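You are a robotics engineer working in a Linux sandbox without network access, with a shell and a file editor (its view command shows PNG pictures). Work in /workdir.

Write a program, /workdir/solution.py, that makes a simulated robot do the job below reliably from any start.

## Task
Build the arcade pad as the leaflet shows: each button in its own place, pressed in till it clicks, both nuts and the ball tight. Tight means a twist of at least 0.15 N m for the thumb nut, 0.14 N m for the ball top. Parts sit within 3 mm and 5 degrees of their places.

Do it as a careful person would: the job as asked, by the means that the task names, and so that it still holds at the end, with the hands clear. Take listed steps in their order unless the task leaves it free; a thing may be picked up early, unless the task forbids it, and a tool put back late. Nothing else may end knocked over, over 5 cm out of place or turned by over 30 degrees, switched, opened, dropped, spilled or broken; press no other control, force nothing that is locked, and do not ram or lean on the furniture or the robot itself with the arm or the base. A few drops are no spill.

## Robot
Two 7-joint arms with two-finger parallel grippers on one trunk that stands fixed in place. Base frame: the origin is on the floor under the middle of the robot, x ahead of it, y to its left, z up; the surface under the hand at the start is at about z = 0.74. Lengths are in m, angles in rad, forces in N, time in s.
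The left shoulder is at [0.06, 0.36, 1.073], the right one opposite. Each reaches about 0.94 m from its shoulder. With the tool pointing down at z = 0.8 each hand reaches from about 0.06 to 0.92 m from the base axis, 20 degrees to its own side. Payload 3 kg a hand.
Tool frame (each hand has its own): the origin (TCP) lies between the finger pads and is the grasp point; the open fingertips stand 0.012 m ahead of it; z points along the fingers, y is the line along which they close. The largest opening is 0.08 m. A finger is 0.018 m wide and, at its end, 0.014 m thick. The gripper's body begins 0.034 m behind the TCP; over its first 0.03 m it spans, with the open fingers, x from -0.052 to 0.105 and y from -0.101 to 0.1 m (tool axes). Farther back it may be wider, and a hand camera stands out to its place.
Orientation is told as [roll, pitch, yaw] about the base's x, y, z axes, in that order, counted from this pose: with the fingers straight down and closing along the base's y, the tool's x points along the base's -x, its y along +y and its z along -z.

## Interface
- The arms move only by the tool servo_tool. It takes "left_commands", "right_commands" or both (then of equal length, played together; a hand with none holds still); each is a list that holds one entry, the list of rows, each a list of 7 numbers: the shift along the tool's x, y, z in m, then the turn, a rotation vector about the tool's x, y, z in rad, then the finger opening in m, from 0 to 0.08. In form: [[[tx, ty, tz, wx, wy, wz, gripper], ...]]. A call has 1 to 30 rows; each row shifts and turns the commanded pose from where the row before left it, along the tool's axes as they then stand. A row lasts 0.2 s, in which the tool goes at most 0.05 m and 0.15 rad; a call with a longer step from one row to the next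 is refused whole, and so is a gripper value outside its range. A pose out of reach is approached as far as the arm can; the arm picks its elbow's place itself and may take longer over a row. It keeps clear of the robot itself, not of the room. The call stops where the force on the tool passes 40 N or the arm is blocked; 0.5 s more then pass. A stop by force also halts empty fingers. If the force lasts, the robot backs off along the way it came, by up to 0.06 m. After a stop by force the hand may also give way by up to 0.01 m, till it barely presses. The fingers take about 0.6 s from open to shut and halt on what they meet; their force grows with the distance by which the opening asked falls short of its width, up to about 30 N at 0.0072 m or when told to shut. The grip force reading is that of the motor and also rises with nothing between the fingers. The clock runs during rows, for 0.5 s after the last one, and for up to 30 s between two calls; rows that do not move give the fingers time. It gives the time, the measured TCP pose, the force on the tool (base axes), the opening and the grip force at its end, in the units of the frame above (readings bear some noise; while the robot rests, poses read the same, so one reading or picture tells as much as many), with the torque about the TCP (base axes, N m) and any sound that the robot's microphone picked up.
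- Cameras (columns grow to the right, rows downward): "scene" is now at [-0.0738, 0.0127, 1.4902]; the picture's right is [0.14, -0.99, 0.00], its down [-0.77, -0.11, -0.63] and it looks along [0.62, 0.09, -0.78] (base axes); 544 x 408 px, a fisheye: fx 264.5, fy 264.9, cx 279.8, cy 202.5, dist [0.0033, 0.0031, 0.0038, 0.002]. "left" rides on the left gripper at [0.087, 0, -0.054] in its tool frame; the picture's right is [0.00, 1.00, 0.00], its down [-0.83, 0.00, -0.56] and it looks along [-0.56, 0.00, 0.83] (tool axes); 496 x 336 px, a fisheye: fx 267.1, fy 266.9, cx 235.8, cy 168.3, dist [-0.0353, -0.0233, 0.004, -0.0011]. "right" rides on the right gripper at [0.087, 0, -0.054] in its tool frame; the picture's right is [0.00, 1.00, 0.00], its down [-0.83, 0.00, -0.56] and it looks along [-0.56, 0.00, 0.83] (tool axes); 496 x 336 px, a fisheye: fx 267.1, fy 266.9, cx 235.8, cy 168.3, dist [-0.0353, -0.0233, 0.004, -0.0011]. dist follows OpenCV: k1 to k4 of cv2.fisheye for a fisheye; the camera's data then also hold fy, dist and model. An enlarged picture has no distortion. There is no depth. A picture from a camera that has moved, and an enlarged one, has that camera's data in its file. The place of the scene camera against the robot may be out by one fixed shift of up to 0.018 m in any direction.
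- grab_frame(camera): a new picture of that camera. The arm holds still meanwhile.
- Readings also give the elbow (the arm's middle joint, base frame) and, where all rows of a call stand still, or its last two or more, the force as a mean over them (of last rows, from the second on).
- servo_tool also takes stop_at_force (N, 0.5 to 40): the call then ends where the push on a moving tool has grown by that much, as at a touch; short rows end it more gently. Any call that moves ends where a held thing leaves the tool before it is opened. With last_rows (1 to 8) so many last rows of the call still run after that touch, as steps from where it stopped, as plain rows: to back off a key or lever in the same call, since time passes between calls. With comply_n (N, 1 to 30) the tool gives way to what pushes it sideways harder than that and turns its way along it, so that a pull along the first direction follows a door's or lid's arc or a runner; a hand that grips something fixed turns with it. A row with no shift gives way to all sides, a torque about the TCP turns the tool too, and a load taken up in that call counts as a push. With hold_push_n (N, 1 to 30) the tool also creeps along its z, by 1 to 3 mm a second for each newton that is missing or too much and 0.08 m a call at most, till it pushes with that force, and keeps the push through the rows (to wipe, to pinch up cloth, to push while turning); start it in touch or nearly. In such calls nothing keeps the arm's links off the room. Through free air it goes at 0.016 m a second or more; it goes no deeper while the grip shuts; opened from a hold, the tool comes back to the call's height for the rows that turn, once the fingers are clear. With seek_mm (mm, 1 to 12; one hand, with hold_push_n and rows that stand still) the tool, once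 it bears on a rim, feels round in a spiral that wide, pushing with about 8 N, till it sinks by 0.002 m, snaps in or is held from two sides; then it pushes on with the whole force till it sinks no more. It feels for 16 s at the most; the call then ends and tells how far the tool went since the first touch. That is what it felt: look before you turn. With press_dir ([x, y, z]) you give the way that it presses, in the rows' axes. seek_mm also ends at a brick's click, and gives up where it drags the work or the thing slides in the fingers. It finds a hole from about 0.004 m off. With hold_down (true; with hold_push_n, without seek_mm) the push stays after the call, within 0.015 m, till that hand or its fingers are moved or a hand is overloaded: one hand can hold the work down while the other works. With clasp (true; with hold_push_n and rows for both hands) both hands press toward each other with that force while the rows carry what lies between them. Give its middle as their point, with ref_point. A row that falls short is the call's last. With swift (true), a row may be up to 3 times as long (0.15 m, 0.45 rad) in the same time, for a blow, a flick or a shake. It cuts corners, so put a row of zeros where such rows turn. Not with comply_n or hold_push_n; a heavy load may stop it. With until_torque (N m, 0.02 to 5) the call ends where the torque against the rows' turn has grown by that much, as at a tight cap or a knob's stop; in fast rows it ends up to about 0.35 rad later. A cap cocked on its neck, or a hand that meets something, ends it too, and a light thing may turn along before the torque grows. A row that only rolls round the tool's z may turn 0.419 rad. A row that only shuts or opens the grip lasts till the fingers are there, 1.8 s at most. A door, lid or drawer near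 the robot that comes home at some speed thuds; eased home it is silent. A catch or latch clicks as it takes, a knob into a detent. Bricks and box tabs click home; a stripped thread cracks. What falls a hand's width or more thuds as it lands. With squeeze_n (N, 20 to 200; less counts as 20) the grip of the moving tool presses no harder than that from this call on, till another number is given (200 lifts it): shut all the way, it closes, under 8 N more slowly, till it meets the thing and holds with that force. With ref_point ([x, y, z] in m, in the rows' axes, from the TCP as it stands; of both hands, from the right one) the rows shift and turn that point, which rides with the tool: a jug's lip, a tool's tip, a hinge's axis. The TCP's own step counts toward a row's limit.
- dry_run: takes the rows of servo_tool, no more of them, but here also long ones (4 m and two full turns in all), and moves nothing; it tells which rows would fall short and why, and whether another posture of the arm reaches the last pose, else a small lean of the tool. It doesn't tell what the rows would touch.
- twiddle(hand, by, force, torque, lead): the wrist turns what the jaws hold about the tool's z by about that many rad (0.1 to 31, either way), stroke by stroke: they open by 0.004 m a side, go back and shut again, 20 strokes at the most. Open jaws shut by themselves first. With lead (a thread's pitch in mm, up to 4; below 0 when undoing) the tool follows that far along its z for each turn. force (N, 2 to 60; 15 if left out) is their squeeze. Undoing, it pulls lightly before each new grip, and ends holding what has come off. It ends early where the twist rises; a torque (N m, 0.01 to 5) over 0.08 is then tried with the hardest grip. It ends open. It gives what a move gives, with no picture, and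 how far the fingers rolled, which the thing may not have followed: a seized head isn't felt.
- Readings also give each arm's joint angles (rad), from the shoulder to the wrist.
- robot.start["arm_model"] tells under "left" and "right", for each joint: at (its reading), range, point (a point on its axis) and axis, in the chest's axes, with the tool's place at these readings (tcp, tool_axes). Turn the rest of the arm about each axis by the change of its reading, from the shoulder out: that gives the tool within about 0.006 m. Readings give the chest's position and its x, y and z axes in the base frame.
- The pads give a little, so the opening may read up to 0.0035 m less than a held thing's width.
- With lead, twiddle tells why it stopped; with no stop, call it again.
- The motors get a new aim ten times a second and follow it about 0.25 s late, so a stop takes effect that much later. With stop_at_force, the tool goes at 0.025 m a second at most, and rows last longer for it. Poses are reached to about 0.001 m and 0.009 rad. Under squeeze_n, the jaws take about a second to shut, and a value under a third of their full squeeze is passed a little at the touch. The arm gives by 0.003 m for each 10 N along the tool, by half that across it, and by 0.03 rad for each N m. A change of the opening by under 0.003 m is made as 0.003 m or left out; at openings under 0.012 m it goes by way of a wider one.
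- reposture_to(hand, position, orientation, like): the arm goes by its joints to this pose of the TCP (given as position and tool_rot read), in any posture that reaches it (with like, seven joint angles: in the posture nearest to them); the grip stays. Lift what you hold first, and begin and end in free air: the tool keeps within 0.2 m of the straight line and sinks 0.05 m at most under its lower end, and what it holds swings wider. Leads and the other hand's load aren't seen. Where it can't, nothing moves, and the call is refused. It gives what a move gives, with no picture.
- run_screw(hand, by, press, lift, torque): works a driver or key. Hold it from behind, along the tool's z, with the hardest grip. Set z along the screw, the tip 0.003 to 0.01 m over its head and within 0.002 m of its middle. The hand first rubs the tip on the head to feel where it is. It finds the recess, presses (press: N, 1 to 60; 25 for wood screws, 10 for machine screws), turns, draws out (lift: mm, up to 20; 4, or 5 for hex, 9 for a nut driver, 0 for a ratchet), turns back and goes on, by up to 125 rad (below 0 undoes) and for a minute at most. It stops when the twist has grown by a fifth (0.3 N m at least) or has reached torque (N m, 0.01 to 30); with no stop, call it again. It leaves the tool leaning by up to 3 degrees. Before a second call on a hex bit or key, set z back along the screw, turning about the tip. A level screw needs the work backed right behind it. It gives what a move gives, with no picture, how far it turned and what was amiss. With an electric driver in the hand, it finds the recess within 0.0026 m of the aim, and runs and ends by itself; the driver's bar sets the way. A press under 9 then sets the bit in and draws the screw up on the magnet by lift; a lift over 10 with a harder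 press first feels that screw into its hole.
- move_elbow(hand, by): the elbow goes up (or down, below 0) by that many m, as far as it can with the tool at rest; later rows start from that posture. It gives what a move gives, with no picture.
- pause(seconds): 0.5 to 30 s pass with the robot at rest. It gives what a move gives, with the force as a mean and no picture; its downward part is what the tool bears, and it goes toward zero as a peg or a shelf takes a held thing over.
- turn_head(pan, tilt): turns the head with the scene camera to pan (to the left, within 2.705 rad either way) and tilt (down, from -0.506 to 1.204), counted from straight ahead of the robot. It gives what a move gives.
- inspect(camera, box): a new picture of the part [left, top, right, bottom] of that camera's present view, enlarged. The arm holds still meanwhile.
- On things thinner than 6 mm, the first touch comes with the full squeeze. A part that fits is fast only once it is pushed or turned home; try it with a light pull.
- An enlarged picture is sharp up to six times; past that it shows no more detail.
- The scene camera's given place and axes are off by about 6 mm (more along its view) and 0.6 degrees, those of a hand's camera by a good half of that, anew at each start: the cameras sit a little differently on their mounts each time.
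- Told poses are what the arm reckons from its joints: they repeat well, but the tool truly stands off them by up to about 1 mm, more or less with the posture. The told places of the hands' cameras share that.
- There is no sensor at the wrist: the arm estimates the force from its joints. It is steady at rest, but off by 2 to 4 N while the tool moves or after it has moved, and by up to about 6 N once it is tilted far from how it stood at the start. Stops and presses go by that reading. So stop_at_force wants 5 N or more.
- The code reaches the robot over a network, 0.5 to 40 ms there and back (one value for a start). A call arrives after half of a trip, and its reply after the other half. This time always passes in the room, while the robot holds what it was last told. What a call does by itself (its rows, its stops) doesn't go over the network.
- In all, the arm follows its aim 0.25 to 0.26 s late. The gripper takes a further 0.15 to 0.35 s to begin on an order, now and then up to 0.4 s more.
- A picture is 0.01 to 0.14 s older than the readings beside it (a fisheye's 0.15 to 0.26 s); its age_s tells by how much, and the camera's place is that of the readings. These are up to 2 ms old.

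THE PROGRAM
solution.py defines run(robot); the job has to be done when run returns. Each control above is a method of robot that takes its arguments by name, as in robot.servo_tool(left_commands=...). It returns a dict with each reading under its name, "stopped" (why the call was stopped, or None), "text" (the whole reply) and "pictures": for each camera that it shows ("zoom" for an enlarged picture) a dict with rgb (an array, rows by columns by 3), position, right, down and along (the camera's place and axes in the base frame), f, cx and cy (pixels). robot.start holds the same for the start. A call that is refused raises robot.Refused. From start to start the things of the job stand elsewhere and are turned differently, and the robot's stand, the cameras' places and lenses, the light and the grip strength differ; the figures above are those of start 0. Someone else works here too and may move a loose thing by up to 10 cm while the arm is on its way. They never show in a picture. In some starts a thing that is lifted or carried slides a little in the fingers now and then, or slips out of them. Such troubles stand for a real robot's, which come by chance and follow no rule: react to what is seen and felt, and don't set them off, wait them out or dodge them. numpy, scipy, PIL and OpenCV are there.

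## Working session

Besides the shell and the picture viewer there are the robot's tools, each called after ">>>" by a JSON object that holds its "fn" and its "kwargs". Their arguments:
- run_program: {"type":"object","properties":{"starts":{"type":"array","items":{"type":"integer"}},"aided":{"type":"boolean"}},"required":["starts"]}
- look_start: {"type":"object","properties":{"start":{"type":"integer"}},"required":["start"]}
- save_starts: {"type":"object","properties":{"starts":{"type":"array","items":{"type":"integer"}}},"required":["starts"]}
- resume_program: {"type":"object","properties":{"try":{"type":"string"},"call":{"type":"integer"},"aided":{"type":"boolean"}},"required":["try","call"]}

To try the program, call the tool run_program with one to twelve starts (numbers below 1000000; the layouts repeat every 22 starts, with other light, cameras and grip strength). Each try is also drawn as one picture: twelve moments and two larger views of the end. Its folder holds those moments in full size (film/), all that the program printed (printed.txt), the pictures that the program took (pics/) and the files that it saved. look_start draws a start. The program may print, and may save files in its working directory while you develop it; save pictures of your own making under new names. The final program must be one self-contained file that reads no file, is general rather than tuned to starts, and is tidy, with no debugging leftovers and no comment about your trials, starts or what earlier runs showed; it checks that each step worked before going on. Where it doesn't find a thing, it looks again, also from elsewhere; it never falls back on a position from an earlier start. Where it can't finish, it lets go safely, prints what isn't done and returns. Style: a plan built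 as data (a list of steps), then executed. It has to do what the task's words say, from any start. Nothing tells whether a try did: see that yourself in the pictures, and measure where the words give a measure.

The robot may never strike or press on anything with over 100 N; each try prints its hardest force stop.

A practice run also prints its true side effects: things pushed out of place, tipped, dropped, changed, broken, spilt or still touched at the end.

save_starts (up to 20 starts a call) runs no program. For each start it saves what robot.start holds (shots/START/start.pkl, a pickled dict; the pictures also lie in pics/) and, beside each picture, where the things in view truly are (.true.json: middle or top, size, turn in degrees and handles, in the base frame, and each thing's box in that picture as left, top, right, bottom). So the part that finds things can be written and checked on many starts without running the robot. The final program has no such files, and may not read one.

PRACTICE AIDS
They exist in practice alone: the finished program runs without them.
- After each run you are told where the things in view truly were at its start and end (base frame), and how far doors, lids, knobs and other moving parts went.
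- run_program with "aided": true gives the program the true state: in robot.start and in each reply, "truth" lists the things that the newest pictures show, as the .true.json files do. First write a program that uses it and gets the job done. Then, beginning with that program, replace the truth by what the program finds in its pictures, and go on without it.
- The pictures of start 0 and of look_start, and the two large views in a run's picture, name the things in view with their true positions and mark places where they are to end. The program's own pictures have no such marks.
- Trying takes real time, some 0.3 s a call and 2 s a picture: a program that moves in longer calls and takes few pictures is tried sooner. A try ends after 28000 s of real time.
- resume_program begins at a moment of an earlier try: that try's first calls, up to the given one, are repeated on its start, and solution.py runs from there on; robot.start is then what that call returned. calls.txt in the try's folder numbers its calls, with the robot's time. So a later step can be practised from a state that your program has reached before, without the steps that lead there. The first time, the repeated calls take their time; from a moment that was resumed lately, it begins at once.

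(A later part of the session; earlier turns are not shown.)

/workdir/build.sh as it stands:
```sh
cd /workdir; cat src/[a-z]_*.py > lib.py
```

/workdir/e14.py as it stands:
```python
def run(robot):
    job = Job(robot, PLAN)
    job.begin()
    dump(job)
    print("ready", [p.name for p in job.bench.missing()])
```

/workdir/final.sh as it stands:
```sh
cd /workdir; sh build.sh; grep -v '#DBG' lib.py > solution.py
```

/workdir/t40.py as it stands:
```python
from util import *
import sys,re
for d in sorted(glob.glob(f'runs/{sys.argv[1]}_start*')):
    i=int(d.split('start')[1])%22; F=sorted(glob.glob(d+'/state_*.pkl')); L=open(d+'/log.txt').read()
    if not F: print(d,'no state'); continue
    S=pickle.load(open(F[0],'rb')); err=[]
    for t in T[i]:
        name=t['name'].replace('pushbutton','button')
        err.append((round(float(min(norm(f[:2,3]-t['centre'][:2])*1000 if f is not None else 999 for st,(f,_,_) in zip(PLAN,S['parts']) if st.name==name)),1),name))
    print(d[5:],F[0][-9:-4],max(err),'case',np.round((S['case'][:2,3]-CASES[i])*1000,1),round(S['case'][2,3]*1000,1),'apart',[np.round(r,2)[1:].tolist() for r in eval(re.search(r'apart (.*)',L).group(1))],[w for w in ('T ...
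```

>>> {"fn": "run_program", "kwargs": {"starts": [22,32,45,46,47,48,49,50,51,52,53], "aided": true}}

```text
start 22: the program ran to its end; ended at 143 s after 69 calls; force stops 0; side effects: none; picture: runs/039_start22/film.png
truly, at the start (base frame, m): lever unit middle [0.513, 0.238, 0.774], turned 23.0 degrees; lever plate middle [0.755, 0.295, 0.756], turned -103.0 degrees; shaft sleeve middle [0.868, 0.389, 0.759], turned 29.0 degrees; dust washer middle [0.725, 0.401, 0.761], turned -90.0 degrees; thumb nut middle [0.699, 0.471, 0.748], turned -132.0 degrees; thumb nut middle [0.597, 0.36, 0.748], turned -83.0 degrees; ball top middle [0.628, 0.546, 0.756], turned 116.0 degrees; large red pushbutton middle [0.871, -0.224, 0.755], turned 130.0 degrees; large red pushbutton middle [0.658, -0.353, 0.755], turned -135.0 degrees; large yellow pushbutton middle [0.521, -0.068, 0.755], turned -70.0 degrees; large yellow pushbutton middle [0.583, -0.28, 0.755], turned 149.0 degrees; large green pushbutton middle [0.487, -0.386, 0.755], turned 113.0 degrees; large green pushbutton middle [0.671, -0.191, 0.755], turned -60.0 degrees; large blue pushbutton middle [0.826, 0.037, 0.755], turned 29.0 degrees; large blue pushbutton middle [0.492, 0.079, 0.755], turned 17.0 degrees; small white pushbutton middle [0.605, -0.148, 0.755], turned 54.0 degrees
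truly, at the end (base frame, m): lever unit middle [0.513, 0.238, 0.774], turned 23.0 degrees; lever plate middle [0.755, 0.295, 0.756], turned -103.0 degrees; shaft sleeve middle [0.868, 0.389, 0.759], turned 29.0 degrees; dust washer middle [0.725, 0.401, 0.761], turned -90.0 degrees; thumb nut middle [0.699, 0.471, 0.748], turned -132.0 degrees; thumb nut middle [0.597, 0.36, 0.748], turned -83.0 degrees; ball top middle [0.628, 0.546, 0.756], turned 116.0 degrees; large red pushbutton middle [0.871, -0.224, 0.755], turned 130.0 degrees; large red pushbutton middle [0.658, -0.353, 0.755], turned -135.0 degrees; large yellow pushbutton middle [0.521, -0.068, 0.755], turned -70.0 degrees; large yellow pushbutton middle [0.583, -0.28, 0.755], turned 149.0 degrees; large green pushbutton middle [0.487, -0.386, 0.755], turned 113.0 degrees; large green pushbutton middle [0.671, -0.191, 0.755], turned -60.0 degrees; large blue pushbutton middle [0.826, 0.037, 0.755], turned 29.0 degrees; large blue pushbutton middle [0.492, 0.079, 0.755], turned 17.0 degrees; small white pushbutton middle [0.605, -0.148, 0.755], turned 54.0 degrees
ready []

start 32: the program ran to its end; ended at 140 s after 69 calls; force stops 0; side effects: none; picture: runs/039_start32/film.png
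truly, at the start (base frame, m): lever unit middle [0.525, 0.417, 0.774], turned -60.0 degrees; lever plate middle [0.675, 0.381, 0.756], turned -93.0 degrees; shaft sleeve middle [0.823, 0.348, 0.759], turned 169.0 degrees; dust washer middle [0.692, 0.492, 0.761], turned -104.0 degrees; thumb nut middle [0.604, 0.635, 0.748], turned 97.0 degrees; thumb nut middle [0.553, 0.601, 0.748], turned 155.0 degrees; ball top middle [0.489, 0.673, 0.756], turned -55.0 degrees; large red pushbutton middle [0.529, -0.146, 0.755], turned 175.0 degrees; large red pushbutton middle [0.514, 0.28, 0.755], turned 82.0 degrees; large yellow pushbutton middle [0.745, -0.194, 0.755], turned 4.0 degrees; large yellow pushbutton middle [0.81, 0.14, 0.755], turned -98.0 degrees; large green pushbutton middle [0.737, -0.091, 0.755], turned -53.0 degrees; large green pushbutton middle [0.633, -0.095, 0.755], turned 75.0 degrees; large blue pushbutton middle [0.566, -0.297, 0.755], turned 36.0 degrees; large blue pushbutton middle [0.518, 0.08, 0.755], turned 24.0 degrees; small white pushbutton middle [0.804, -0.278, 0.755], turned -21.0 degrees
truly, at the end (base frame, m): lever unit middle [0.525, 0.417, 0.774], turned -60.0 degrees; lever plate middle [0.675, 0.381, 0.756], turned -93.0 degrees; shaft sleeve middle [0.823, 0.348, 0.759], turned 169.0 degrees; dust washer middle [0.692, 0.492, 0.761], turned -104.0 degrees; thumb nut middle [0.604, 0.635, 0.748], turned 97.0 degrees; thumb nut middle [0.553, 0.601, 0.748], turned 155.0 degrees; ball top middle [0.489, 0.673, 0.756], turned -55.0 degrees; large red pushbutton middle [0.529, -0.146, 0.755], turned 175.0 degrees; large red pushbutton middle [0.514, 0.28, 0.755], turned 82.0 degrees; large yellow pushbutton middle [0.745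, -0.194, 0.755], turned 4.0 degrees; large yellow pushbutton middle [0.81, 0.14, 0.755], turned -98.0 degrees; large green pushbutton middle [0.737, -0.091, 0.755], turned -53.0 degrees; large green pushbutton middle [0.633, -0.095, 0.755], turned 75.0 degrees; large blue pushbutton middle [0.566, -0.297, 0.755], turned 36.0 degrees; large blue pushbutton middle [0.518, 0.08, 0.755], turned 24.0 degrees; small white pushbutton middle [0.804, -0.278, 0.755], turned -21.0 degrees
ready []

start 45: the program ran to its end; ended at 143 s after 69 calls; force stops 0; side effects: none; picture: runs/039_start45/film.png
truly, at the start (base frame, m): lever unit middle [0.52, 0.28, 0.774], turned 33.0 degrees; lever plate middle [0.732, 0.275, 0.756], turned -77.0 degrees; shaft sleeve middle [0.531, 0.43, 0.759], turned 10.0 degrees; dust washer middle [0.721, 0.373, 0.761], turned -89.0 degrees; thumb nut middle [0.488, 0.109, 0.748], turned -141.0 degrees; thumb nut middle [0.805, 0.161, 0.748], turned 77.0 degrees; ball top middle [0.549, 0.375, 0.756], turned -8.0 degrees; large red pushbutton middle [0.632, -0.211, 0.755], turned 129.0 degrees; large red pushbutton middle [0.511, -0.322, 0.755], turned 52.0 degrees; large yellow pushbutton middle [0.871, -0.175, 0.755], turned -136.0 degrees; large yellow pushbutton middle [0.677, -0.282, 0.755], turned -140.0 degrees; large green pushbutton middle [0.765, -0.424, 0.755], turned 127.0 degrees; large green pushbutton middle [0.934, -0.259, 0.755], turned 88.0 degrees; large blue pushbutton middle [0.809, 0.005, 0.755], turned -12.0 degrees; large blue pushbutton middle [0.532, -0.244, 0.755], turned -22.0 degrees; small white pushbutton middle [0.681, -0.369, 0.755], turned -139.0 degrees
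truly, at the end (base frame, m): lever unit middle [0.52, 0.28, 0.774], turned 33.0 degrees; lever plate middle [0.732, 0.275, 0.756], turned -77.0 degrees; shaft sleeve middle [0.531, 0.43, 0.759], turned 10.0 degrees; dust washer middle [0.721, 0.373, 0.761], turned -89.0 degrees; thumb nut middle [0.488, 0.109, 0.748], turned -141.0 degrees; thumb nut middle [0.805, 0.161, 0.748], turned 77.0 degrees; ball top middle [0.549, 0.375, 0.756], turned -8.0 degrees; large red pushbutton middle [0.632, -0.211, 0.755], turned 129.0 degrees; large red pushbutton middle [0.511, -0.322, 0.755], turned 52.0 degrees; large yellow pushbutton middle [0.871, -0.175, 0.755], turned -136.0 degrees; large yellow pushbutton middle [0.677, -0.282, 0.755], turned -140.0 degrees; large green pushbutton middle [0.765, -0.424, 0.755], turned 127.0 degrees; large green pushbutton middle [0.934, -0.259, 0.755], turned 88.0 degrees; large blue pushbutton middle [0.809, 0.005, 0.755], turned -12.0 degrees; large blue pushbutton middle [0.532, -0.244, 0.755], turned -22.0 degrees; small white pushbutton middle [0.681, -0.369, 0.755], turned -139.0 degrees
ready []

start 46: the program ran to its end; ended at 147 s after 69 calls; force stops 0; side effects: none; picture: runs/039_start46/film.png
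truly, at the start (base frame, m): lever unit middle [0.555, 0.154, 0.774], turned 18.0 degrees; lever plate middle [0.774, 0.254, 0.756], turned -112.0 degrees; shaft sleeve middle [0.549, 0.298, 0.759], turned 1.0 degrees; dust washer middle [0.725, 0.361, 0.761], turned -91.0 degrees; thumb nut middle [0.84, 0.456, 0.748], turned 46.0 degrees; thumb nut middle [0.577, 0.499, 0.748], turned -47.0 degrees; ball top middle [0.628, 0.439, 0.756], turned 40.0 degrees; large red pushbutton middle [0.527, 0.033, 0.755], turned -67.0 degrees; large red pushbutton middle [0.81, -0.337, 0.755], turned -172.0 degrees; large yellow pushbutton middle [0.663, -0.266, 0.755], turned 104.0 degrees; large yellow pushbutton middle [0.75, -0.221, 0.755], turned -76.0 degrees; large green pushbutton middle [0.639, -0.415, 0.755], turned -33.0 degrees; large green pushbutton middle [0.928, -0.174, 0.755], turned -154.0 degrees; large blue pushbutton middle [0.85, -0.151, 0.755], turned 15.0 degrees; large blue pushbutton middle [0.562, -0.067, 0.755], turned 93.0 degrees; small white pushbutton middle [0.55, -0.158, 0.755], turned 174.0 degrees
truly, at the end (base frame, m): lever unit middle [0.555, 0.154, 0.774], turned 18.0 degrees; lever plate middle [0.774, 0.254, 0.756], turned -112.0 degrees; shaft sleeve middle [0.549, 0.298, 0.759], turned 1.0 degrees; dust washer middle [0.725, 0.361, 0.761], turned -91.0 degrees; thumb nut middle [0.84, 0.456, 0.748], turned 46.0 degrees; thumb nut middle [0.577, 0.499, 0.748], turned -47.0 degrees; ball top middle [0.628, 0.439, 0.756], turned 40.0 degrees; large red pushbutton middle [0.527, 0.033, 0.755], turned -67.0 degrees; large red pushbutton middle [0.81, -0.337, 0.755], turned -172.0 degrees; large yellow pushbutton middle [0.663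, -0.266, 0.755], turned 104.0 degrees; large yellow pushbutton middle [0.75, -0.221, 0.755], turned -76.0 degrees; large green pushbutton middle [0.639, -0.415, 0.755], turned -33.0 degrees; large green pushbutton middle [0.928, -0.174, 0.755], turned -154.0 degrees; large blue pushbutton middle [0.85, -0.151, 0.755], turned 15.0 degrees; large blue pushbutton middle [0.562, -0.067, 0.755], turned 93.0 degrees; small white pushbutton middle [0.55, -0.158, 0.755], turned 174.0 degrees
ready []

start 47: the program ran to its end; ended at 140 s after 69 calls; force stops 0; side effects: none; picture: runs/039_start47/film.png
truly, at the start (base frame, m): lever unit middle [0.551, 0.148, 0.774], turned 179.0 degrees; lever plate middle [0.679, 0.336, 0.756], turned -81.0 degrees; shaft sleeve middle [0.839, 0.278, 0.759], turned -14.0 degrees; dust washer middle [0.814, 0.479, 0.761], turned -69.0 degrees; thumb nut middle [0.567, 0.423, 0.748], turned -113.0 degrees; thumb nut middle [0.601, 0.535, 0.748], turned -142.0 degrees; ball top middle [0.642, 0.425, 0.756], turned 91.0 degrees; large red pushbutton middle [0.785, -0.346, 0.755], turned -40.0 degrees; large red pushbutton middle [0.706, -0.213, 0.755], turned 80.0 degrees; large yellow pushbutton middle [0.935, -0.258, 0.755], turned -180.0 degrees; large yellow pushbutton middle [0.806, -0.189, 0.755], turned -26.0 degrees; large green pushbutton middle [0.648, -0.194, 0.755], turned -119.0 degrees; large green pushbutton middle [0.547, -0.206, 0.755], turned 102.0 degrees; large blue pushbutton middle [0.621, -0.283, 0.755], turned 83.0 degrees; large blue pushbutton middle [0.554, 0.064, 0.755], turned 55.0 degrees; small white pushbutton middle [0.519, -0.044, 0.755], turned 98.0 degrees
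truly, at the end (base frame, m): lever unit middle [0.551, 0.148, 0.774], turned 179.0 degrees; lever plate middle [0.679, 0.336, 0.756], turned -81.0 degrees; shaft sleeve middle [0.839, 0.278, 0.759], turned -14.0 degrees; dust washer middle [0.814, 0.479, 0.761], turned -69.0 degrees; thumb nut middle [0.567, 0.423, 0.748], turned -113.0 degrees; thumb nut middle [0.601, 0.535, 0.748], turned -142.0 degrees; ball top middle [0.642, 0.425, 0.756], turned 91.0 degrees; large red pushbutton middle [0.785, -0.346, 0.755], turned -40.0 degrees; large red pushbutton middle [0.706, -0.213, 0.755], turned 80.0 degrees; large yellow pushbutton middle [0.935, -0.258, 0.755], turned -180.0 degrees; large yellow pushbutton middle [0.806, -0.189, 0.755], turned -26.0 degrees; large green pushbutton middle [0.648, -0.194, 0.755], turned -119.0 degrees; large green pushbutton middle [0.547, -0.206, 0.755], turned 102.0 degrees; large blue pushbutton middle [0.621, -0.283, 0.755], turned 83.0 degrees; large blue pushbutton middle [0.554, 0.064, 0.755], turned 55.0 degrees; small white pushbutton middle [0.519, -0.044, 0.755], turned 98.0 degrees
ready []

start 48: the program ran to its end; ended at 141 s after 69 calls; force stops 0; side effects: none; picture: runs/039_start48/film.png
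truly, at the start (base frame, m): lever unit middle [0.542, 0.254, 0.774], turned -6.0 degrees; lever plate middle [0.774, 0.406, 0.756], turned -100.0 degrees; shaft sleeve middle [0.778, 0.502, 0.759], turned 106.0 degrees; dust washer middle [0.692, 0.563, 0.761], turned -87.0 degrees; thumb nut middle [0.556, 0.102, 0.748], turned -93.0 degrees; thumb nut middle [0.872, 0.482, 0.748], turned -102.0 degrees; ball top middle [0.866, 0.274, 0.756], turned 4.0 degrees; large red pushbutton middle [0.676, -0.042, 0.755], turned -12.0 degrees; large red pushbutton middle [0.583, 0.002, 0.755], turned 110.0 degrees; large yellow pushbutton middle [0.492, 0.103, 0.755], turned -48.0 degrees; large yellow pushbutton middle [0.715, -0.134, 0.755], turned 174.0 degrees; large green pushbutton middle [0.631, -0.145, 0.755], turned -164.0 degrees; large green pushbutton middle [0.829, -0.174, 0.755], turned -51.0 degrees; large blue pushbutton middle [0.605, -0.224, 0.755], turned -10.0 degrees; large blue pushbutton middle [0.869, 0.097, 0.755], turned 126.0 degrees; small white pushbutton middle [0.604, -0.071, 0.755], turned -11.0 degrees
truly, at the end (base frame, m): lever unit middle [0.542, 0.254, 0.774], turned -6.0 degrees; lever plate middle [0.774, 0.406, 0.756], turned -100.0 degrees; shaft sleeve middle [0.778, 0.502, 0.759], turned 106.0 degrees; dust washer middle [0.692, 0.563, 0.761], turned -87.0 degrees; thumb nut middle [0.556, 0.102, 0.748], turned -93.0 degrees; thumb nut middle [0.872, 0.482, 0.748], turned -102.0 degrees; ball top middle [0.866, 0.274, 0.756], turned 4.0 degrees; large red pushbutton middle [0.676, -0.042, 0.755], turned -12.0 degrees; large red pushbutton middle [0.583, 0.002, 0.755], turned 110.0 degrees; large yellow pushbutton middle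 [0.492, 0.103, 0.755], turned -48.0 degrees; large yellow pushbutton middle [0.715, -0.134, 0.755], turned 174.0 degrees; large green pushbutton middle [0.631, -0.145, 0.755], turned -164.0 degrees; large green pushbutton middle [0.829, -0.174, 0.755], turned -51.0 degrees; large blue pushbutton middle [0.605, -0.224, 0.755], turned -10.0 degrees; large blue pushbutton middle [0.869, 0.097, 0.755], turned 126.0 degrees; small white pushbutton middle [0.604, -0.071, 0.755], turned -11.0 degrees
ready []

start 49: the program ran to its end; ended at 145 s after 69 calls; force stops 0; side effects: none; picture: runs/039_start49/film.png
truly, at the start (base frame, m): lever unit middle [0.542, 0.285, 0.774], turned -20.0 degrees; lever plate middle [0.711, 0.257, 0.756], turned -68.0 degrees; shaft sleeve middle [0.56, 0.383, 0.759], turned 138.0 degrees; dust washer middle [0.686, 0.368, 0.761], turned -90.0 degrees; thumb nut middle [0.502, 0.386, 0.748], turned 176.0 degrees; thumb nut middle [0.766, 0.475, 0.748], turned -126.0 degrees; ball top middle [0.891, 0.328, 0.756], turned 151.0 degrees; large red pushbutton middle [0.842, -0.013, 0.755], turned -22.0 degrees; large red pushbutton middle [0.733, -0.313, 0.755], turned -102.0 degrees; large yellow pushbutton middle [0.512, -0.069, 0.755], turned -113.0 degrees; large yellow pushbutton middle [0.71, -0.223, 0.755], turned -36.0 degrees; large green pushbutton middle [0.844, -0.341, 0.755], turned 141.0 degrees; large green pushbutton middle [0.484, 0.047, 0.755], turned -50.0 degrees; large blue pushbutton middle [0.565, -0.341, 0.755], turned 171.0 degrees; large blue pushbutton middle [0.53, -0.194, 0.755], turned -53.0 degrees; small white pushbutton middle [0.65, -0.363, 0.755], turned 85.0 degrees
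truly, at the end (base frame, m): lever unit middle [0.542, 0.285, 0.774], turned -20.0 degrees; lever plate middle [0.711, 0.257, 0.756], turned -68.0 degrees; shaft sleeve middle [0.56, 0.383, 0.759], turned 138.0 degrees; dust washer middle [0.686, 0.368, 0.761], turned -90.0 degrees; thumb nut middle [0.502, 0.386, 0.748], turned 176.0 degrees; thumb nut middle [0.766, 0.475, 0.748], turned -126.0 degrees; ball top middle [0.891, 0.328, 0.756], turned 151.0 degrees; large red pushbutton middle [0.842, -0.013, 0.755], turned -22.0 degrees; large red pushbutton middle [0.733, -0.313, 0.755], turned -102.0 degrees; large yellow pushbutton middle [0.512, -0.069, 0.755], turned -113.0 degrees; large yellow pushbutton middle [0.71, -0.223, 0.755], turned -36.0 degrees; large green pushbutton middle [0.844, -0.341, 0.755], turned 141.0 degrees; large green pushbutton middle [0.484, 0.047, 0.755], turned -50.0 degrees; large blue pushbutton middle [0.565, -0.341, 0.755], turned 171.0 degrees; large blue pushbutton middle [0.53, -0.194, 0.755], turned -53.0 degrees; small white pushbutton middle [0.65, -0.363, 0.755], turned 85.0 degrees
ready []

start 50: the program ran to its end; ended at 142 s after 69 calls; force stops 0; side effects: none; picture: runs/039_start50/film.png
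truly, at the start (base frame, m): lever unit middle [0.804, 0.249, 0.774], turned 123.0 degrees; lever plate middle [0.682, 0.252, 0.756], turned -70.0 degrees; shaft sleeve middle [0.547, 0.31, 0.759], turned 87.0 degrees; dust washer middle [0.655, 0.382, 0.761], turned -93.0 degrees; thumb nut middle [0.544, 0.254, 0.748], turned 32.0 degrees; thumb nut middle [0.479, 0.321, 0.748], turned -177.0 degrees; ball top middle [0.828, 0.345, 0.756], turned 40.0 degrees; large red pushbutton middle [0.513, -0.119, 0.755], turned -13.0 degrees; large red pushbutton middle [0.534, -0.175, 0.755], turned -175.0 degrees; large yellow pushbutton middle [0.527, -0.011, 0.755], turned 56.0 degrees; large yellow pushbutton middle [0.511, -0.33, 0.755], turned -78.0 degrees; large green pushbutton middle [0.624, -0.277, 0.755], turned 154.0 degrees; large green pushbutton middle [0.679, -0.2, 0.755], turned 146.0 degrees; large blue pushbutton middle [0.874, -0.346, 0.755], turned 157.0 degrees; large blue pushbutton middle [0.78, -0.337, 0.755], turned 104.0 degrees; small white pushbutton middle [0.541, -0.449, 0.755], turned 136.0 degrees
truly, at the end (base frame, m): lever unit middle [0.804, 0.249, 0.774], turned 123.0 degrees; lever plate middle [0.682, 0.252, 0.756], turned -70.0 degrees; shaft sleeve middle [0.547, 0.31, 0.759], turned 87.0 degrees; dust washer middle [0.655, 0.382, 0.761], turned -93.0 degrees; thumb nut middle [0.544, 0.254, 0.748], turned 32.0 degrees; thumb nut middle [0.479, 0.321, 0.748], turned -177.0 degrees; ball top middle [0.828, 0.345, 0.756], turned 40.0 degrees; large red pushbutton middle [0.513, -0.119, 0.755], turned -13.0 degrees; large red pushbutton middle [0.534, -0.175, 0.755], turned -175.0 degrees; large yellow pushbutton middle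 [0.527, -0.011, 0.755], turned 56.0 degrees; large yellow pushbutton middle [0.511, -0.33, 0.755], turned -78.0 degrees; large green pushbutton middle [0.624, -0.277, 0.755], turned 154.0 degrees; large green pushbutton middle [0.679, -0.2, 0.755], turned 146.0 degrees; large blue pushbutton middle [0.874, -0.346, 0.755], turned 157.0 degrees; large blue pushbutton middle [0.78, -0.337, 0.755], turned 104.0 degrees; small white pushbutton middle [0.541, -0.449, 0.755], turned 136.0 degrees
ready []

start 51: the program ran to its end; ended at 144 s after 69 calls; force stops 0; side effects: none; picture: runs/039_start51/film.png
truly, at the start (base frame, m): lever unit middle [0.534, 0.37, 0.774], turned -41.0 degrees; lever plate middle [0.617, 0.212, 0.756], turned -86.0 degrees; shaft sleeve middle [0.497, 0.039, 0.759], turned 99.0 degrees; dust washer middle [0.733, 0.354, 0.761], turned -100.0 degrees; thumb nut middle [0.671, 0.482, 0.748], turned -108.0 degrees; thumb nut middle [0.602, 0.357, 0.748], turned 150.0 degrees; ball top middle [0.72, 0.175, 0.756], turned -70.0 degrees; large red pushbutton middle [0.816, -0.287, 0.755], turned -39.0 degrees; large red pushbutton middle [0.522, -0.288, 0.755], turned -94.0 degrees; large yellow pushbutton middle [0.894, -0.187, 0.755], turned 19.0 degrees; large yellow pushbutton middle [0.66, -0.286, 0.755], turned 51.0 degrees; large green pushbutton middle [0.758, -0.254, 0.755], turned 88.0 degrees; large green pushbutton middle [0.748, -0.413, 0.755], turned -159.0 degrees; large blue pushbutton middle [0.584, -0.286, 0.755], turned -175.0 degrees; large blue pushbutton middle [0.671, -0.382, 0.755], turned -116.0 degrees; small white pushbutton middle [0.513, -0.222, 0.755], turned 123.0 degrees
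truly, at the end (base frame, m): lever unit middle [0.534, 0.37, 0.774], turned -41.0 degrees; lever plate middle [0.617, 0.212, 0.756], turned -86.0 degrees; shaft sleeve middle [0.497, 0.039, 0.759], turned 99.0 degrees; dust washer middle [0.733, 0.354, 0.761], turned -100.0 degrees; thumb nut middle [0.671, 0.482, 0.748], turned -108.0 degrees; thumb nut middle [0.602, 0.357, 0.748], turned 150.0 degrees; ball top middle [0.72, 0.175, 0.756], turned -70.0 degrees; large red pushbutton middle [0.816, -0.287, 0.755], turned -39.0 degrees; large red pushbutton middle [0.522, -0.288, 0.755], turned -94.0 degrees; large yellow pushbutton middle [0.894, -0.187, 0.755], turned 19.0 degrees; large yellow pushbutton middle [0.66, -0.286, 0.755], turned 51.0 degrees; large green pushbutton middle [0.758, -0.254, 0.755], turned 88.0 degrees; large green pushbutton middle [0.748, -0.413, 0.755], turned -159.0 degrees; large blue pushbutton middle [0.584, -0.286, 0.755], turned -175.0 degrees; large blue pushbutton middle [0.671, -0.382, 0.755], turned -116.0 degrees; small white pushbutton middle [0.513, -0.222, 0.755], turned 123.0 degrees
ready []

start 52: the program ran to its end; ended at 143 s after 69 calls; force stops 0; side effects: none; picture: runs/039_start52/film.png
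truly, at the start (base frame, m): lever unit middle [0.918, 0.476, 0.774], turned 79.0 degrees; lever plate middle [0.622, 0.348, 0.756], turned -101.0 degrees; shaft sleeve middle [0.72, 0.384, 0.759], turned 22.0 degrees; dust washer middle [0.626, 0.455, 0.761], turned -94.0 degrees; thumb nut middle [0.589, 0.526, 0.748], turned 27.0 degrees; thumb nut middle [0.502, 0.588, 0.748], turned -1.0 degrees; ball top middle [0.741, 0.337, 0.756], turned -166.0 degrees; large red pushbutton middle [0.555, -0.166, 0.755], turned 75.0 degrees; large red pushbutton middle [0.9, -0.141, 0.755], turned -93.0 degrees; large yellow pushbutton middle [0.494, -0.197, 0.755], turned 90.0 degrees; large yellow pushbutton middle [0.743, -0.302, 0.755], turned -35.0 degrees; large green pushbutton middle [0.495, 0.023, 0.755], turned -102.0 degrees; large green pushbutton middle [0.757, -0.185, 0.755], turned -179.0 degrees; large blue pushbutton middle [0.826, -0.226, 0.755], turned -168.0 degrees; large blue pushbutton middle [0.677, -0.096, 0.755], turned 67.0 degrees; small white pushbutton middle [0.734, -0.094, 0.755], turned -23.0 degrees
truly, at the end (base frame, m): lever unit middle [0.918, 0.476, 0.774], turned 79.0 degrees; lever plate middle [0.622, 0.348, 0.756], turned -101.0 degrees; shaft sleeve middle [0.72, 0.384, 0.759], turned 22.0 degrees; dust washer middle [0.626, 0.455, 0.761], turned -94.0 degrees; thumb nut middle [0.589, 0.526, 0.748], turned 27.0 degrees; thumb nut middle [0.502, 0.588, 0.748], turned -1.0 degrees; ball top middle [0.741, 0.337, 0.756], turned -166.0 degrees; large red pushbutton middle [0.555, -0.166, 0.755], turned 75.0 degrees; large red pushbutton middle [0.9, -0.141, 0.755], turned -93.0 degrees; large yellow pushbutton middle [0.494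, -0.197, 0.755], turned 90.0 degrees; large yellow pushbutton middle [0.743, -0.302, 0.755], turned -35.0 degrees; large green pushbutton middle [0.495, 0.023, 0.755], turned -102.0 degrees; large green pushbutton middle [0.757, -0.185, 0.755], turned -179.0 degrees; large blue pushbutton middle [0.826, -0.226, 0.755], turned -168.0 degrees; large blue pushbutton middle [0.677, -0.096, 0.755], turned 67.0 degrees; small white pushbutton middle [0.734, -0.094, 0.755], turned -23.0 degrees
ready []

start 53: the program ran to its end; ended at 144 s after 69 calls; force stops 0; side effects: none; picture: runs/039_start53/film.png
truly, at the start (base frame, m): lever unit middle [0.51, 0.309, 0.774], turned -22.0 degrees; lever plate middle [0.669, 0.358, 0.756], turned -101.0 degrees; shaft sleeve middle [0.484, 0.377, 0.759], turned 130.0 degrees; dust washer middle [0.691, 0.463, 0.761], turned -100.0 degrees; thumb nut middle [0.472, 0.516, 0.748], turned -109.0 degrees; thumb nut middle [0.69, 0.561, 0.748], turned 68.0 degrees; ball top middle [0.829, 0.396, 0.756], turned -33.0 degrees; large red pushbutton middle [0.668, -0.188, 0.755], turned -27.0 degrees; large red pushbutton middle [0.499, 0.111, 0.755], turned 129.0 degrees; large yellow pushbutton middle [0.804, -0.057, 0.755], turned -137.0 degrees; large yellow pushbutton middle [0.788, -0.19, 0.755], turned 134.0 degrees; large green pushbutton middle [0.514, 0.041, 0.755], turned -36.0 degrees; large green pushbutton middle [0.685, -0.36, 0.755], turned -93.0 degrees; large blue pushbutton middle [0.493, -0.116, 0.755], turned 121.0 degrees; large blue pushbutton middle [0.57, -0.212, 0.755], turned 123.0 degrees; small white pushbutton middle [0.553, -0.147, 0.755], turned 110.0 degrees
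truly, at the end (base frame, m): lever unit middle [0.51, 0.309, 0.774], turned -22.0 degrees; lever plate middle [0.669, 0.358, 0.756], turned -101.0 degrees; shaft sleeve middle [0.484, 0.377, 0.759], turned 130.0 degrees; dust washer middle [0.691, 0.463, 0.761], turned -100.0 degrees; thumb nut middle [0.472, 0.516, 0.748], turned -109.0 degrees; thumb nut middle [0.69, 0.561, 0.748], turned 68.0 degrees; ball top middle [0.829, 0.396, 0.756], turned -33.0 degrees; large red pushbutton middle [0.668, -0.188, 0.755], turned -27.0 degrees; large red pushbutton middle [0.499, 0.111, 0.755], turned 129.0 degrees; large yellow pushbutton middle [0.804, -0.057, 0.755], turned -137.0 degrees; large yellow pushbutton middle [0.788, -0.19, 0.755], turned 134.0 degrees; large green pushbutton middle [0.514, 0.041, 0.755], turned -36.0 degrees; large green pushbutton middle [0.685, -0.36, 0.755], turned -93.0 degrees; large blue pushbutton middle [0.493, -0.116, 0.755], turned 121.0 degrees; large blue pushbutton middle [0.57, -0.212, 0.755], turned 123.0 degrees; small white pushbutton middle [0.553, -0.147, 0.755], turned 110.0 degrees
ready []
```

```bash
cd /workdir; python3 t40.py 039
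```

```text
039_start22 00143 (1.9, 'large yellow button') case [-0.1 -0.6] 790.8 apart [[0.46, 0.97], [0.87, 0.48], [0.84, 0.51]] []
039_start32 00139 (2.0, 'thumb nut') case [-0.6 -0.9] 790.7 apart [[0.5, 0.97], [0.89, 0.52], [0.84, 0.49]] ['short']
039_start45 00142 (1.5, 'large yellow button') case [-0.3 -0.3] 790.3 apart [[0.46, 0.91], [0.89, 0.5], [0.89, 0.48]] []
039_start46 00146 (1.6, 'large yellow button') case [-0.5 -0.5] 791.0 apart [[0.48, 0.97], [0.88, 0.58], [0.88, 0.51]] ['short']
039_start47 00139 (2.3, 'large green button') case [0.3 0.1] 791.2 apart [[0.48, 0.97], [0.9, 0.56], [0.91, 0.47]] ['short']
039_start48 00141 (1.5, 'large red button') case [ 0.8 -0.3] 790.5 apart [[0.55, 0.94], [0.88, 0.47], [0.88, 0.49]] []
039_start49 00145 (1.7, 'dust washer') case [-0.2 -1.1] 791.1 apart [[0.45, 0.98], [0.86, 0.46], [0.9, 0.55]] []
039_start50 00141 (2.3, 'large green button') case [-0.4  0. ] 790.9 apart [[0.42, 0.96], [0.88, 0.54], [0.88, 0.5]] []
039_start51 00144 (1.4, 'large red button') case [0.2 0. ] 790.8 apart [[0.45, 0.94], [0.83, 0.52], [0.82, 0.5]] []
039_start52 00143 (1.6, 'large green button') case [-0.4  0.3] 791.2 apart [[0.46, 0.93], [0.84, 0.46], [0.81, 0.49]] []
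039_start53 00143 (2.3, 'small white button') case [0.2 0.2] 790.6 apart [[0.41, 0.93], [0.8, 0.47], [0.85, 0.52]] []
```

```bash
cd /workdir && cp -r src src_v39 && sh final.sh && wc -l solution.py && sed -n 1,100p solution.py; python3 -m pyflakes solution.py 2>&1 | head; awk 'length>130' solution.py | wc -l; awk 'length>120' solution.py | wc -l;  grep -n "log(\|keep(\|dump(\|SHOT\|KEEP\|open(\|pickle" solution.py
```

```text
1913 solution.py
"""Builds the arcade pad in the order of its leaflet.

Parts are found by fitting the edges of their shapes to pictures of the hand cameras. Each part is
measured again in the fingers just over its place, put in, fastened and checked.
"""
from contextlib import suppress
from dataclasses import dataclass, field, replace
from functools import cached_property, lru_cache
from itertools import product

import cv2
import numpy as np
from scipy.optimize import least_squares, linear_sum_assignment
from scipy.spatial.transform import Rotation

MM = 0.001
UP = np.array([0.0, 0.0, 1.0])


class Trouble(Exception):
    """A step did not go as planned."""


# ---------------------------------------------------------------- poses (4 x 4 matrices)

def pose(position=(0, 0, 0), rotation=None):
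    out = np.eye(4)
    out[:3, 3] = position
    if rotation is not None:
        out[:3, :3] = rotation
    return out


def turn(x=0.0, y=0.0, z=0.0):
    return Rotation.from_rotvec([x, y, z]).as_matrix()


def upright(x, y, z, yaw=0.0):
    return pose((x, y, z), turn(z=yaw))


def inverse(frame):
    return pose(-frame[:3, :3].T @ frame[:3, 3], frame[:3, :3].T)


def carry(frame, points):
    return np.asarray(points, float) @ frame[:3, :3].T + frame[:3, 3]


def nudged(frame, step):
    """The frame shifted by step[:3] and turned about its origin by step[3:], in base axes."""
    rotation = turn(*step[3:]) @ frame[:3, :3] if len(step) > 3 else frame[:3, :3]
    return pose(frame[:3, 3] + step[:3], rotation)


def raised(frame, height):
    return nudged(frame, UP * height)


def difference(target, frame):
    """The step with which nudged() takes the frame to the target."""
    spin = Rotation.from_matrix(target[:3, :3] @ frame[:3, :3].T).as_rotvec()
    return np.r_[target[:3, 3] - frame[:3, 3], spin]


def heading(frame):
    return np.arctan2(frame[1, 0], frame[0, 0])


def tilt(frame):
    return np.arccos(np.clip(frame[2, 2], -1, 1))


def axis_turn(axis):
    """The rotation that takes z to this direction and leaves y level."""
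    return turn(z=np.arctan2(axis[1], axis[0])) @ turn(y=np.arccos(np.clip(axis[2], -1, 1)))


def directions(spacing):
    """Unit vectors, spread evenly about that angle apart."""
    count = int(4 * np.pi / spacing ** 2)
    height, angle = np.linspace(1, -1, count), np.arange(count) * np.pi * (3 - np.sqrt(5))
    return np.column_stack([np.sqrt(1 - height ** 2) * np.cos(angle), np.sqrt(1 - height ** 2) * np.sin(angle), height])


def wrap(angle, period=2 * np.pi):
    return (angle + period / 2) % period - period / 2


def norm(vectors):
    return np.linalg.norm(vectors, axis=-1)


def unit(vectors):
    return vectors / np.maximum(norm(vectors), 1e-12)[..., None]


def span(limit, step):
    count = int(round(limit / step))
    return np.arange(-count, count + 1) * step
python3.13: No module named pyflakes
9
42
```

```bash
cd /workdir && cat > lint.py <<'E'
import ast,re,collections,sys
src=open('solution.py').read(); tree=ast.parse(src)
names=collections.Counter(re.findall(r'[A-Za-z_]\w*',src))
defs=[]
for n in ast.walk(tree):
    if isinstance(n,(ast.FunctionDef,ast.ClassDef)): defs.append(n.name)
    if isinstance(n,(ast.Import,ast.ImportFrom)): defs+=[a.asname or a.name for a in n.names]
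    if isinstance(n,ast.Assign):
        for t in n.targets:
            for m in ast.walk(t):
                if isinstance(m,ast.Name): defs.append(m.id)
                if isinstance(m,ast.Attribute): defs.append(m.attr)
    if isinstance(n,ast.AnnAssign): defs.append(n.target.id)
print('unused',sorted({d for d in defs if names[d]<2}))
for f in ast.walk(tree):
    if isinstance(f,ast.FunctionDef):
        st={m.id for m in ast.walk(f) if isinstance(m,ast.Name) and isinstance(m.ctx,ast.Store)}|{a.arg for a in f.args.args}
        ld={m.id for m in ast.walk(f) if isinstance(m,ast.Name) and isinstance(m.ctx,ast.Load)}
        if st-ld-{'_','self'}: print(f.name,st-ld-{'_','self'})
print([ (i+1,len(l)) for i,l in enumerate(src.split('\n')) if len(l)>130])
print('blank3',[i for i,m in enumerate(re.finditer(r'\n\n\n\n',src))])
E
python3 lint.py; grep -n "\.count\b" solution.py
```

```text
unused ['run']
edges {'eye'}
hides {'eye'}
edges {'eye'}
leave {'part'}
[(639, 131), (959, 136), (1094, 135), (1148, 142), (1153, 132), (1346, 135), (1361, 133), (1529, 131), (1545, 131)]
blank3 []
```

```bash
cd /workdir && awk 'length>130 {print NR": "$0}' solution.py; grep -n "count" src/c_view.py | sed -n 1,12p; grep -n "found.count" src/*.py | cut -c1-60; sed -n 100,270p solution.py
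```

```text
639:     fits = [fit([view], CASE, guess, (0.01, 0.01, 0.01, 0.02, 0.02, 0.03), (3, 2, 1.2, 0.8), built_on(guess)) for guess in guesses]
959:     guesses = sorted((search(views, kind.shape, start, steps, 2 * MM, detail=70) for start in starts), key=lambda guess: -guess.support)
1094:         sizes = np.bincount(labels.ravel(), minlength=count) * grain ** 2 / (2 * kind.radius * max(kind.height, kind.radius) * MM ** 2)
1148:             for frame in self.hints(views, kind, [part.colour for part in wanted], [self.table + kind.rest * MM], 0.25)[:8 + 2 * len(wanted)]:
1153:                 rating = {colour: likeness(near, kind, colour, frame, self.fixtures) for colour in {part.colour for part in wanted}}
1346:         spots = free_spots(bench, part, lambda point: (min(0.05, bench.inset(point)) - abs(norm(point - hand.shoulder) - 0.68)) / 2, 3)
1361:     on_rack = tilt(part.frame) < LEVEL and norm(place - rack[:3, 3] - UP * kind.rest * MM) < 20 * MM and place[2] > surface + 10 * MM
1529:         views = [self.view_of(hand, middle, 0.22, part.kind.frame_size + 30 * MM, hand.bearing(middle) + hand.handed * swing, lean)
1545:             traces = [trace for trace in self.bench.traces(views, part) if self.nearest_hand(trace[:3, 3]).may_reach(trace[:3, 3])]
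143:    count: int = 0
173:    support = total = count = 0
184:            support = total = count = 0
198:                count += len(rows)
200:    return Fit(frame, support / max(total, 1e-9), count)
218:    def scan(self, rows, yaws, count):
235:        for _ in range(count):
src/h_job.py:165:        log("   case", difference(found.fra
src/h_job.py:178:        log("   load", hand.tool[:3, :3].T 
src/h_job.py:205:        log("   seated", part.name, differe
    return np.arange(-count, count + 1) * step


# ---------------------------------------------------------------- shapes
# Shapes are given in mm. Their edges are rows of point, tangent, weight and sign; a sign of 1
# means that the edge is brighter on its right-hand side as seen from above.

def edge_rows(points, tangents, weight=1.0, sign=0.0):
    count = len(points)
    return np.column_stack([points, np.broadcast_to(tangents, points.shape),
                            np.broadcast_to(weight, count), np.full(count, sign)])


def line(start, end, spacing=2.0, weight=1.0, sign=0.0):
    start, end = np.array(start, float), np.array(end, float)
    count = max(1, round(norm(end - start) / spacing))
    points = start + (end - start) * ((np.arange(count) + 0.5) / count)[:, None]
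    return edge_rows(points * MM, unit(end - start), weight, sign)


def circle(x, y, z, radius, spacing=1.5, weight=1.0, sign=0.0):
    angles = np.linspace(0, 2 * np.pi, max(16, round(2 * np.pi * radius / spacing)), endpoint=False)
    cos, sin = np.cos(angles), np.sin(angles)
    points = np.column_stack([x + radius * cos, y + radius * sin, z + 0 * cos])
    return edge_rows(points * MM, np.column_stack([-sin, cos, 0 * cos]), weight, sign)


def rectangle(x, y, z, half_x, half_y, **style):
    corners = [(x + a * half_x, y + b * half_y, z) for a, b in ((1, -1), (1, 1), (-1, 1), (-1, -1))]
    return np.vstack([line(corners[i - 1], corners[i], **style) for i in range(4)])


def outside_by(gaps):
    """Signed distance from a body, given the distances beyond its bounds in square directions."""
    return norm(np.maximum(gaps, 0)) + np.minimum(gaps.max(-1), 0)


class Drawing:
    """Edges that lie on an upper face."""

    def __init__(self, *edges):
        self.rows = np.vstack(edges)

    def edges(self, eye):
        return self.rows

    def hides(self, points, eye):
        return np.zeros(len(points), bool)

    def distance(self, points):
        return np.ones(points.shape[:-1])


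class Block:
    """A box that hides what lies behind it and that the hands keep clear of."""

    def __init__(self, low, high):
        self.low, self.high = np.array(low) * MM, np.array(high) * MM

    def edges(self, eye):
        return np.zeros((0, 8))

    def hides(self, points, eye):
        ray = eye - points + 1e-9
        low, high = (self.low - points) / ray, (self.high - points) / ray
        return np.maximum(low, high).min(1).clip(None, 1) > np.minimum(low, high).max(1).clip(0) + 0.003

    def distance(self, points):
        return outside_by(np.maximum(self.low - points, points - self.high))

    def skin(self, spacing):
        """Points spread over the faces."""
        ticks = [np.linspace(a, b, int((b - a) / spacing) + 2) for a, b in zip(self.low, self.high)]
        points = np.array(list(product(*ticks)))
        return points[self.distance(points) > -1e-6]


class Rounded:
    """A small body that hides what lies shortly behind it."""

    MARCH = np.r_[np.arange(0.8, 12, 0.8), np.arange(12, 90, 2.0)] * MM

    def hides(self, points, eye):
        hidden = self.distance(points) < self.MARCH[-1]
        near = points[hidden]
        hidden[hidden] = self.contains(near[:, None] + unit(eye - near)[:, None] * self.MARCH[:, None]).any(1)
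        return hidden


class Turned(Rounded):
    """A body of revolution; its profile of (radius, height) runs from the foot round the outside."""

    GRID = 0.1 * MM

    def __init__(self, profile, creases=(), at=(0, 0)):
        self.profile = np.array(profile, float) * MM
        self.creases = creases
        self.at = np.array([*at, 0.0]) * MM
        self.size = self.profile.max(0)
        self.shoulders = np.array([corner for corner in self.profile if not (self.profile > corner - 1e-9).all(1).sum() > 1])
        section = np.vstack([self.profile, self.profile[:1]]) / self.GRID + (0, 4)
        mask = np.zeros((int(section[:, 1].max()) + 5, int(section[:, 0].max()) + 5), np.uint8)
        cv2.fillPoly(mask, [np.round(section).astype(np.int32)], 1)
        self.mask = cv2.erode(mask, np.ones((5, 5), np.uint8)).astype(bool)

    def contains(self, points):
        local = points - self.at
        column = np.minimum(norm(local[..., :2]) / self.GRID, self.mask.shape[1] - 1)
        row = np.clip(local[..., 2] / self.GRID + 4, 0, self.mask.shape[0] - 1)
        return self.mask[row.astype(int), column.astype(int)]

    def distance(self, points):
        local = points - self.at
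        section = np.stack([norm(local[..., :2]), local[..., 2]], axis=-1)
        return np.maximum(outside_by(section[..., None, :] - self.shoulders).min(-1), -local[..., 2])

    def edges(self, eye):
        eye = eye - self.at
        reach, bearing = max(norm(eye[:2]), 1e-6), np.arctan2(eye[1], eye[0])
        radius, height = self.profile.T
        out, up = np.diff(height), -np.diff(radius)
        offset = up * (eye[2] - height[:-1]) - out * radius[:-1]
        spacing = np.clip(self.size[0] / MM / 11, 0.6, 1.4)
        rows = []
        for i in range(1, len(radius) - 1):
            ring = circle(0, 0, height[i] / MM, radius[i] / MM, spacing)
            toward = unit(ring[:, :2]) @ eye[:2]
            below, above = (out[k] * toward + offset[k] > 0 for k in (i - 1, i))
            rows.append(ring[below != above])
            if i in self.creases:
                rows.append(ring[below & above] * (1, 1, 1, 1, 1, 1, 0.4, 1))
        for i in np.flatnonzero(np.abs(offset) < np.abs(out) * reach):
            if np.hypot(out[i], up[i]) < 0.7 * spacing * MM:
                continue
            for side in (-1, 1):
                angle = bearing + side * np.arccos(-offset[i] / (out[i] * reach))
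                ends = [(r * np.cos(angle), r * np.sin(angle), z) for r, z in self.profile[i:i + 2] / MM]
                rows.append(line(*ends, spacing))
        rows = np.vstack(rows)
        rows[:, :3] += self.at
        return rows


class Ball(Rounded):
    def __init__(self, radius, height):
        self.radius, self.centre = radius * MM, UP * height * MM

    def contains(self, points):
        return self.distance(points) < -0.3 * MM

    def distance(self, points):
        return norm(points - self.centre) - self.radius

    def edges(self, eye):
        distance = norm(eye - self.centre)
        ahead = (eye - self.centre) / distance
        across = unit(np.cross(ahead, (0.3, 0.9, 0.1)))
        axes = np.column_stack([across, np.cross(ahead, across), ahead])
        near = self.radius ** 2 / distance
        rows = circle(0, 0, near / MM, np.sqrt(self.radius ** 2 - near ** 2) / MM, 1.0)
        rows[:, :3] = rows[:, :3] @ axes.T + self.centre
        rows[:, 3:6] = rows[:, 3:6] @ axes.T
        return rows


class Shape:
    def __init__(self, *pieces):
        self.pieces = pieces

    def hides(self, points, eye):
        return np.any([piece.hides(points, eye) for piece in self.pieces], axis=0)
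```

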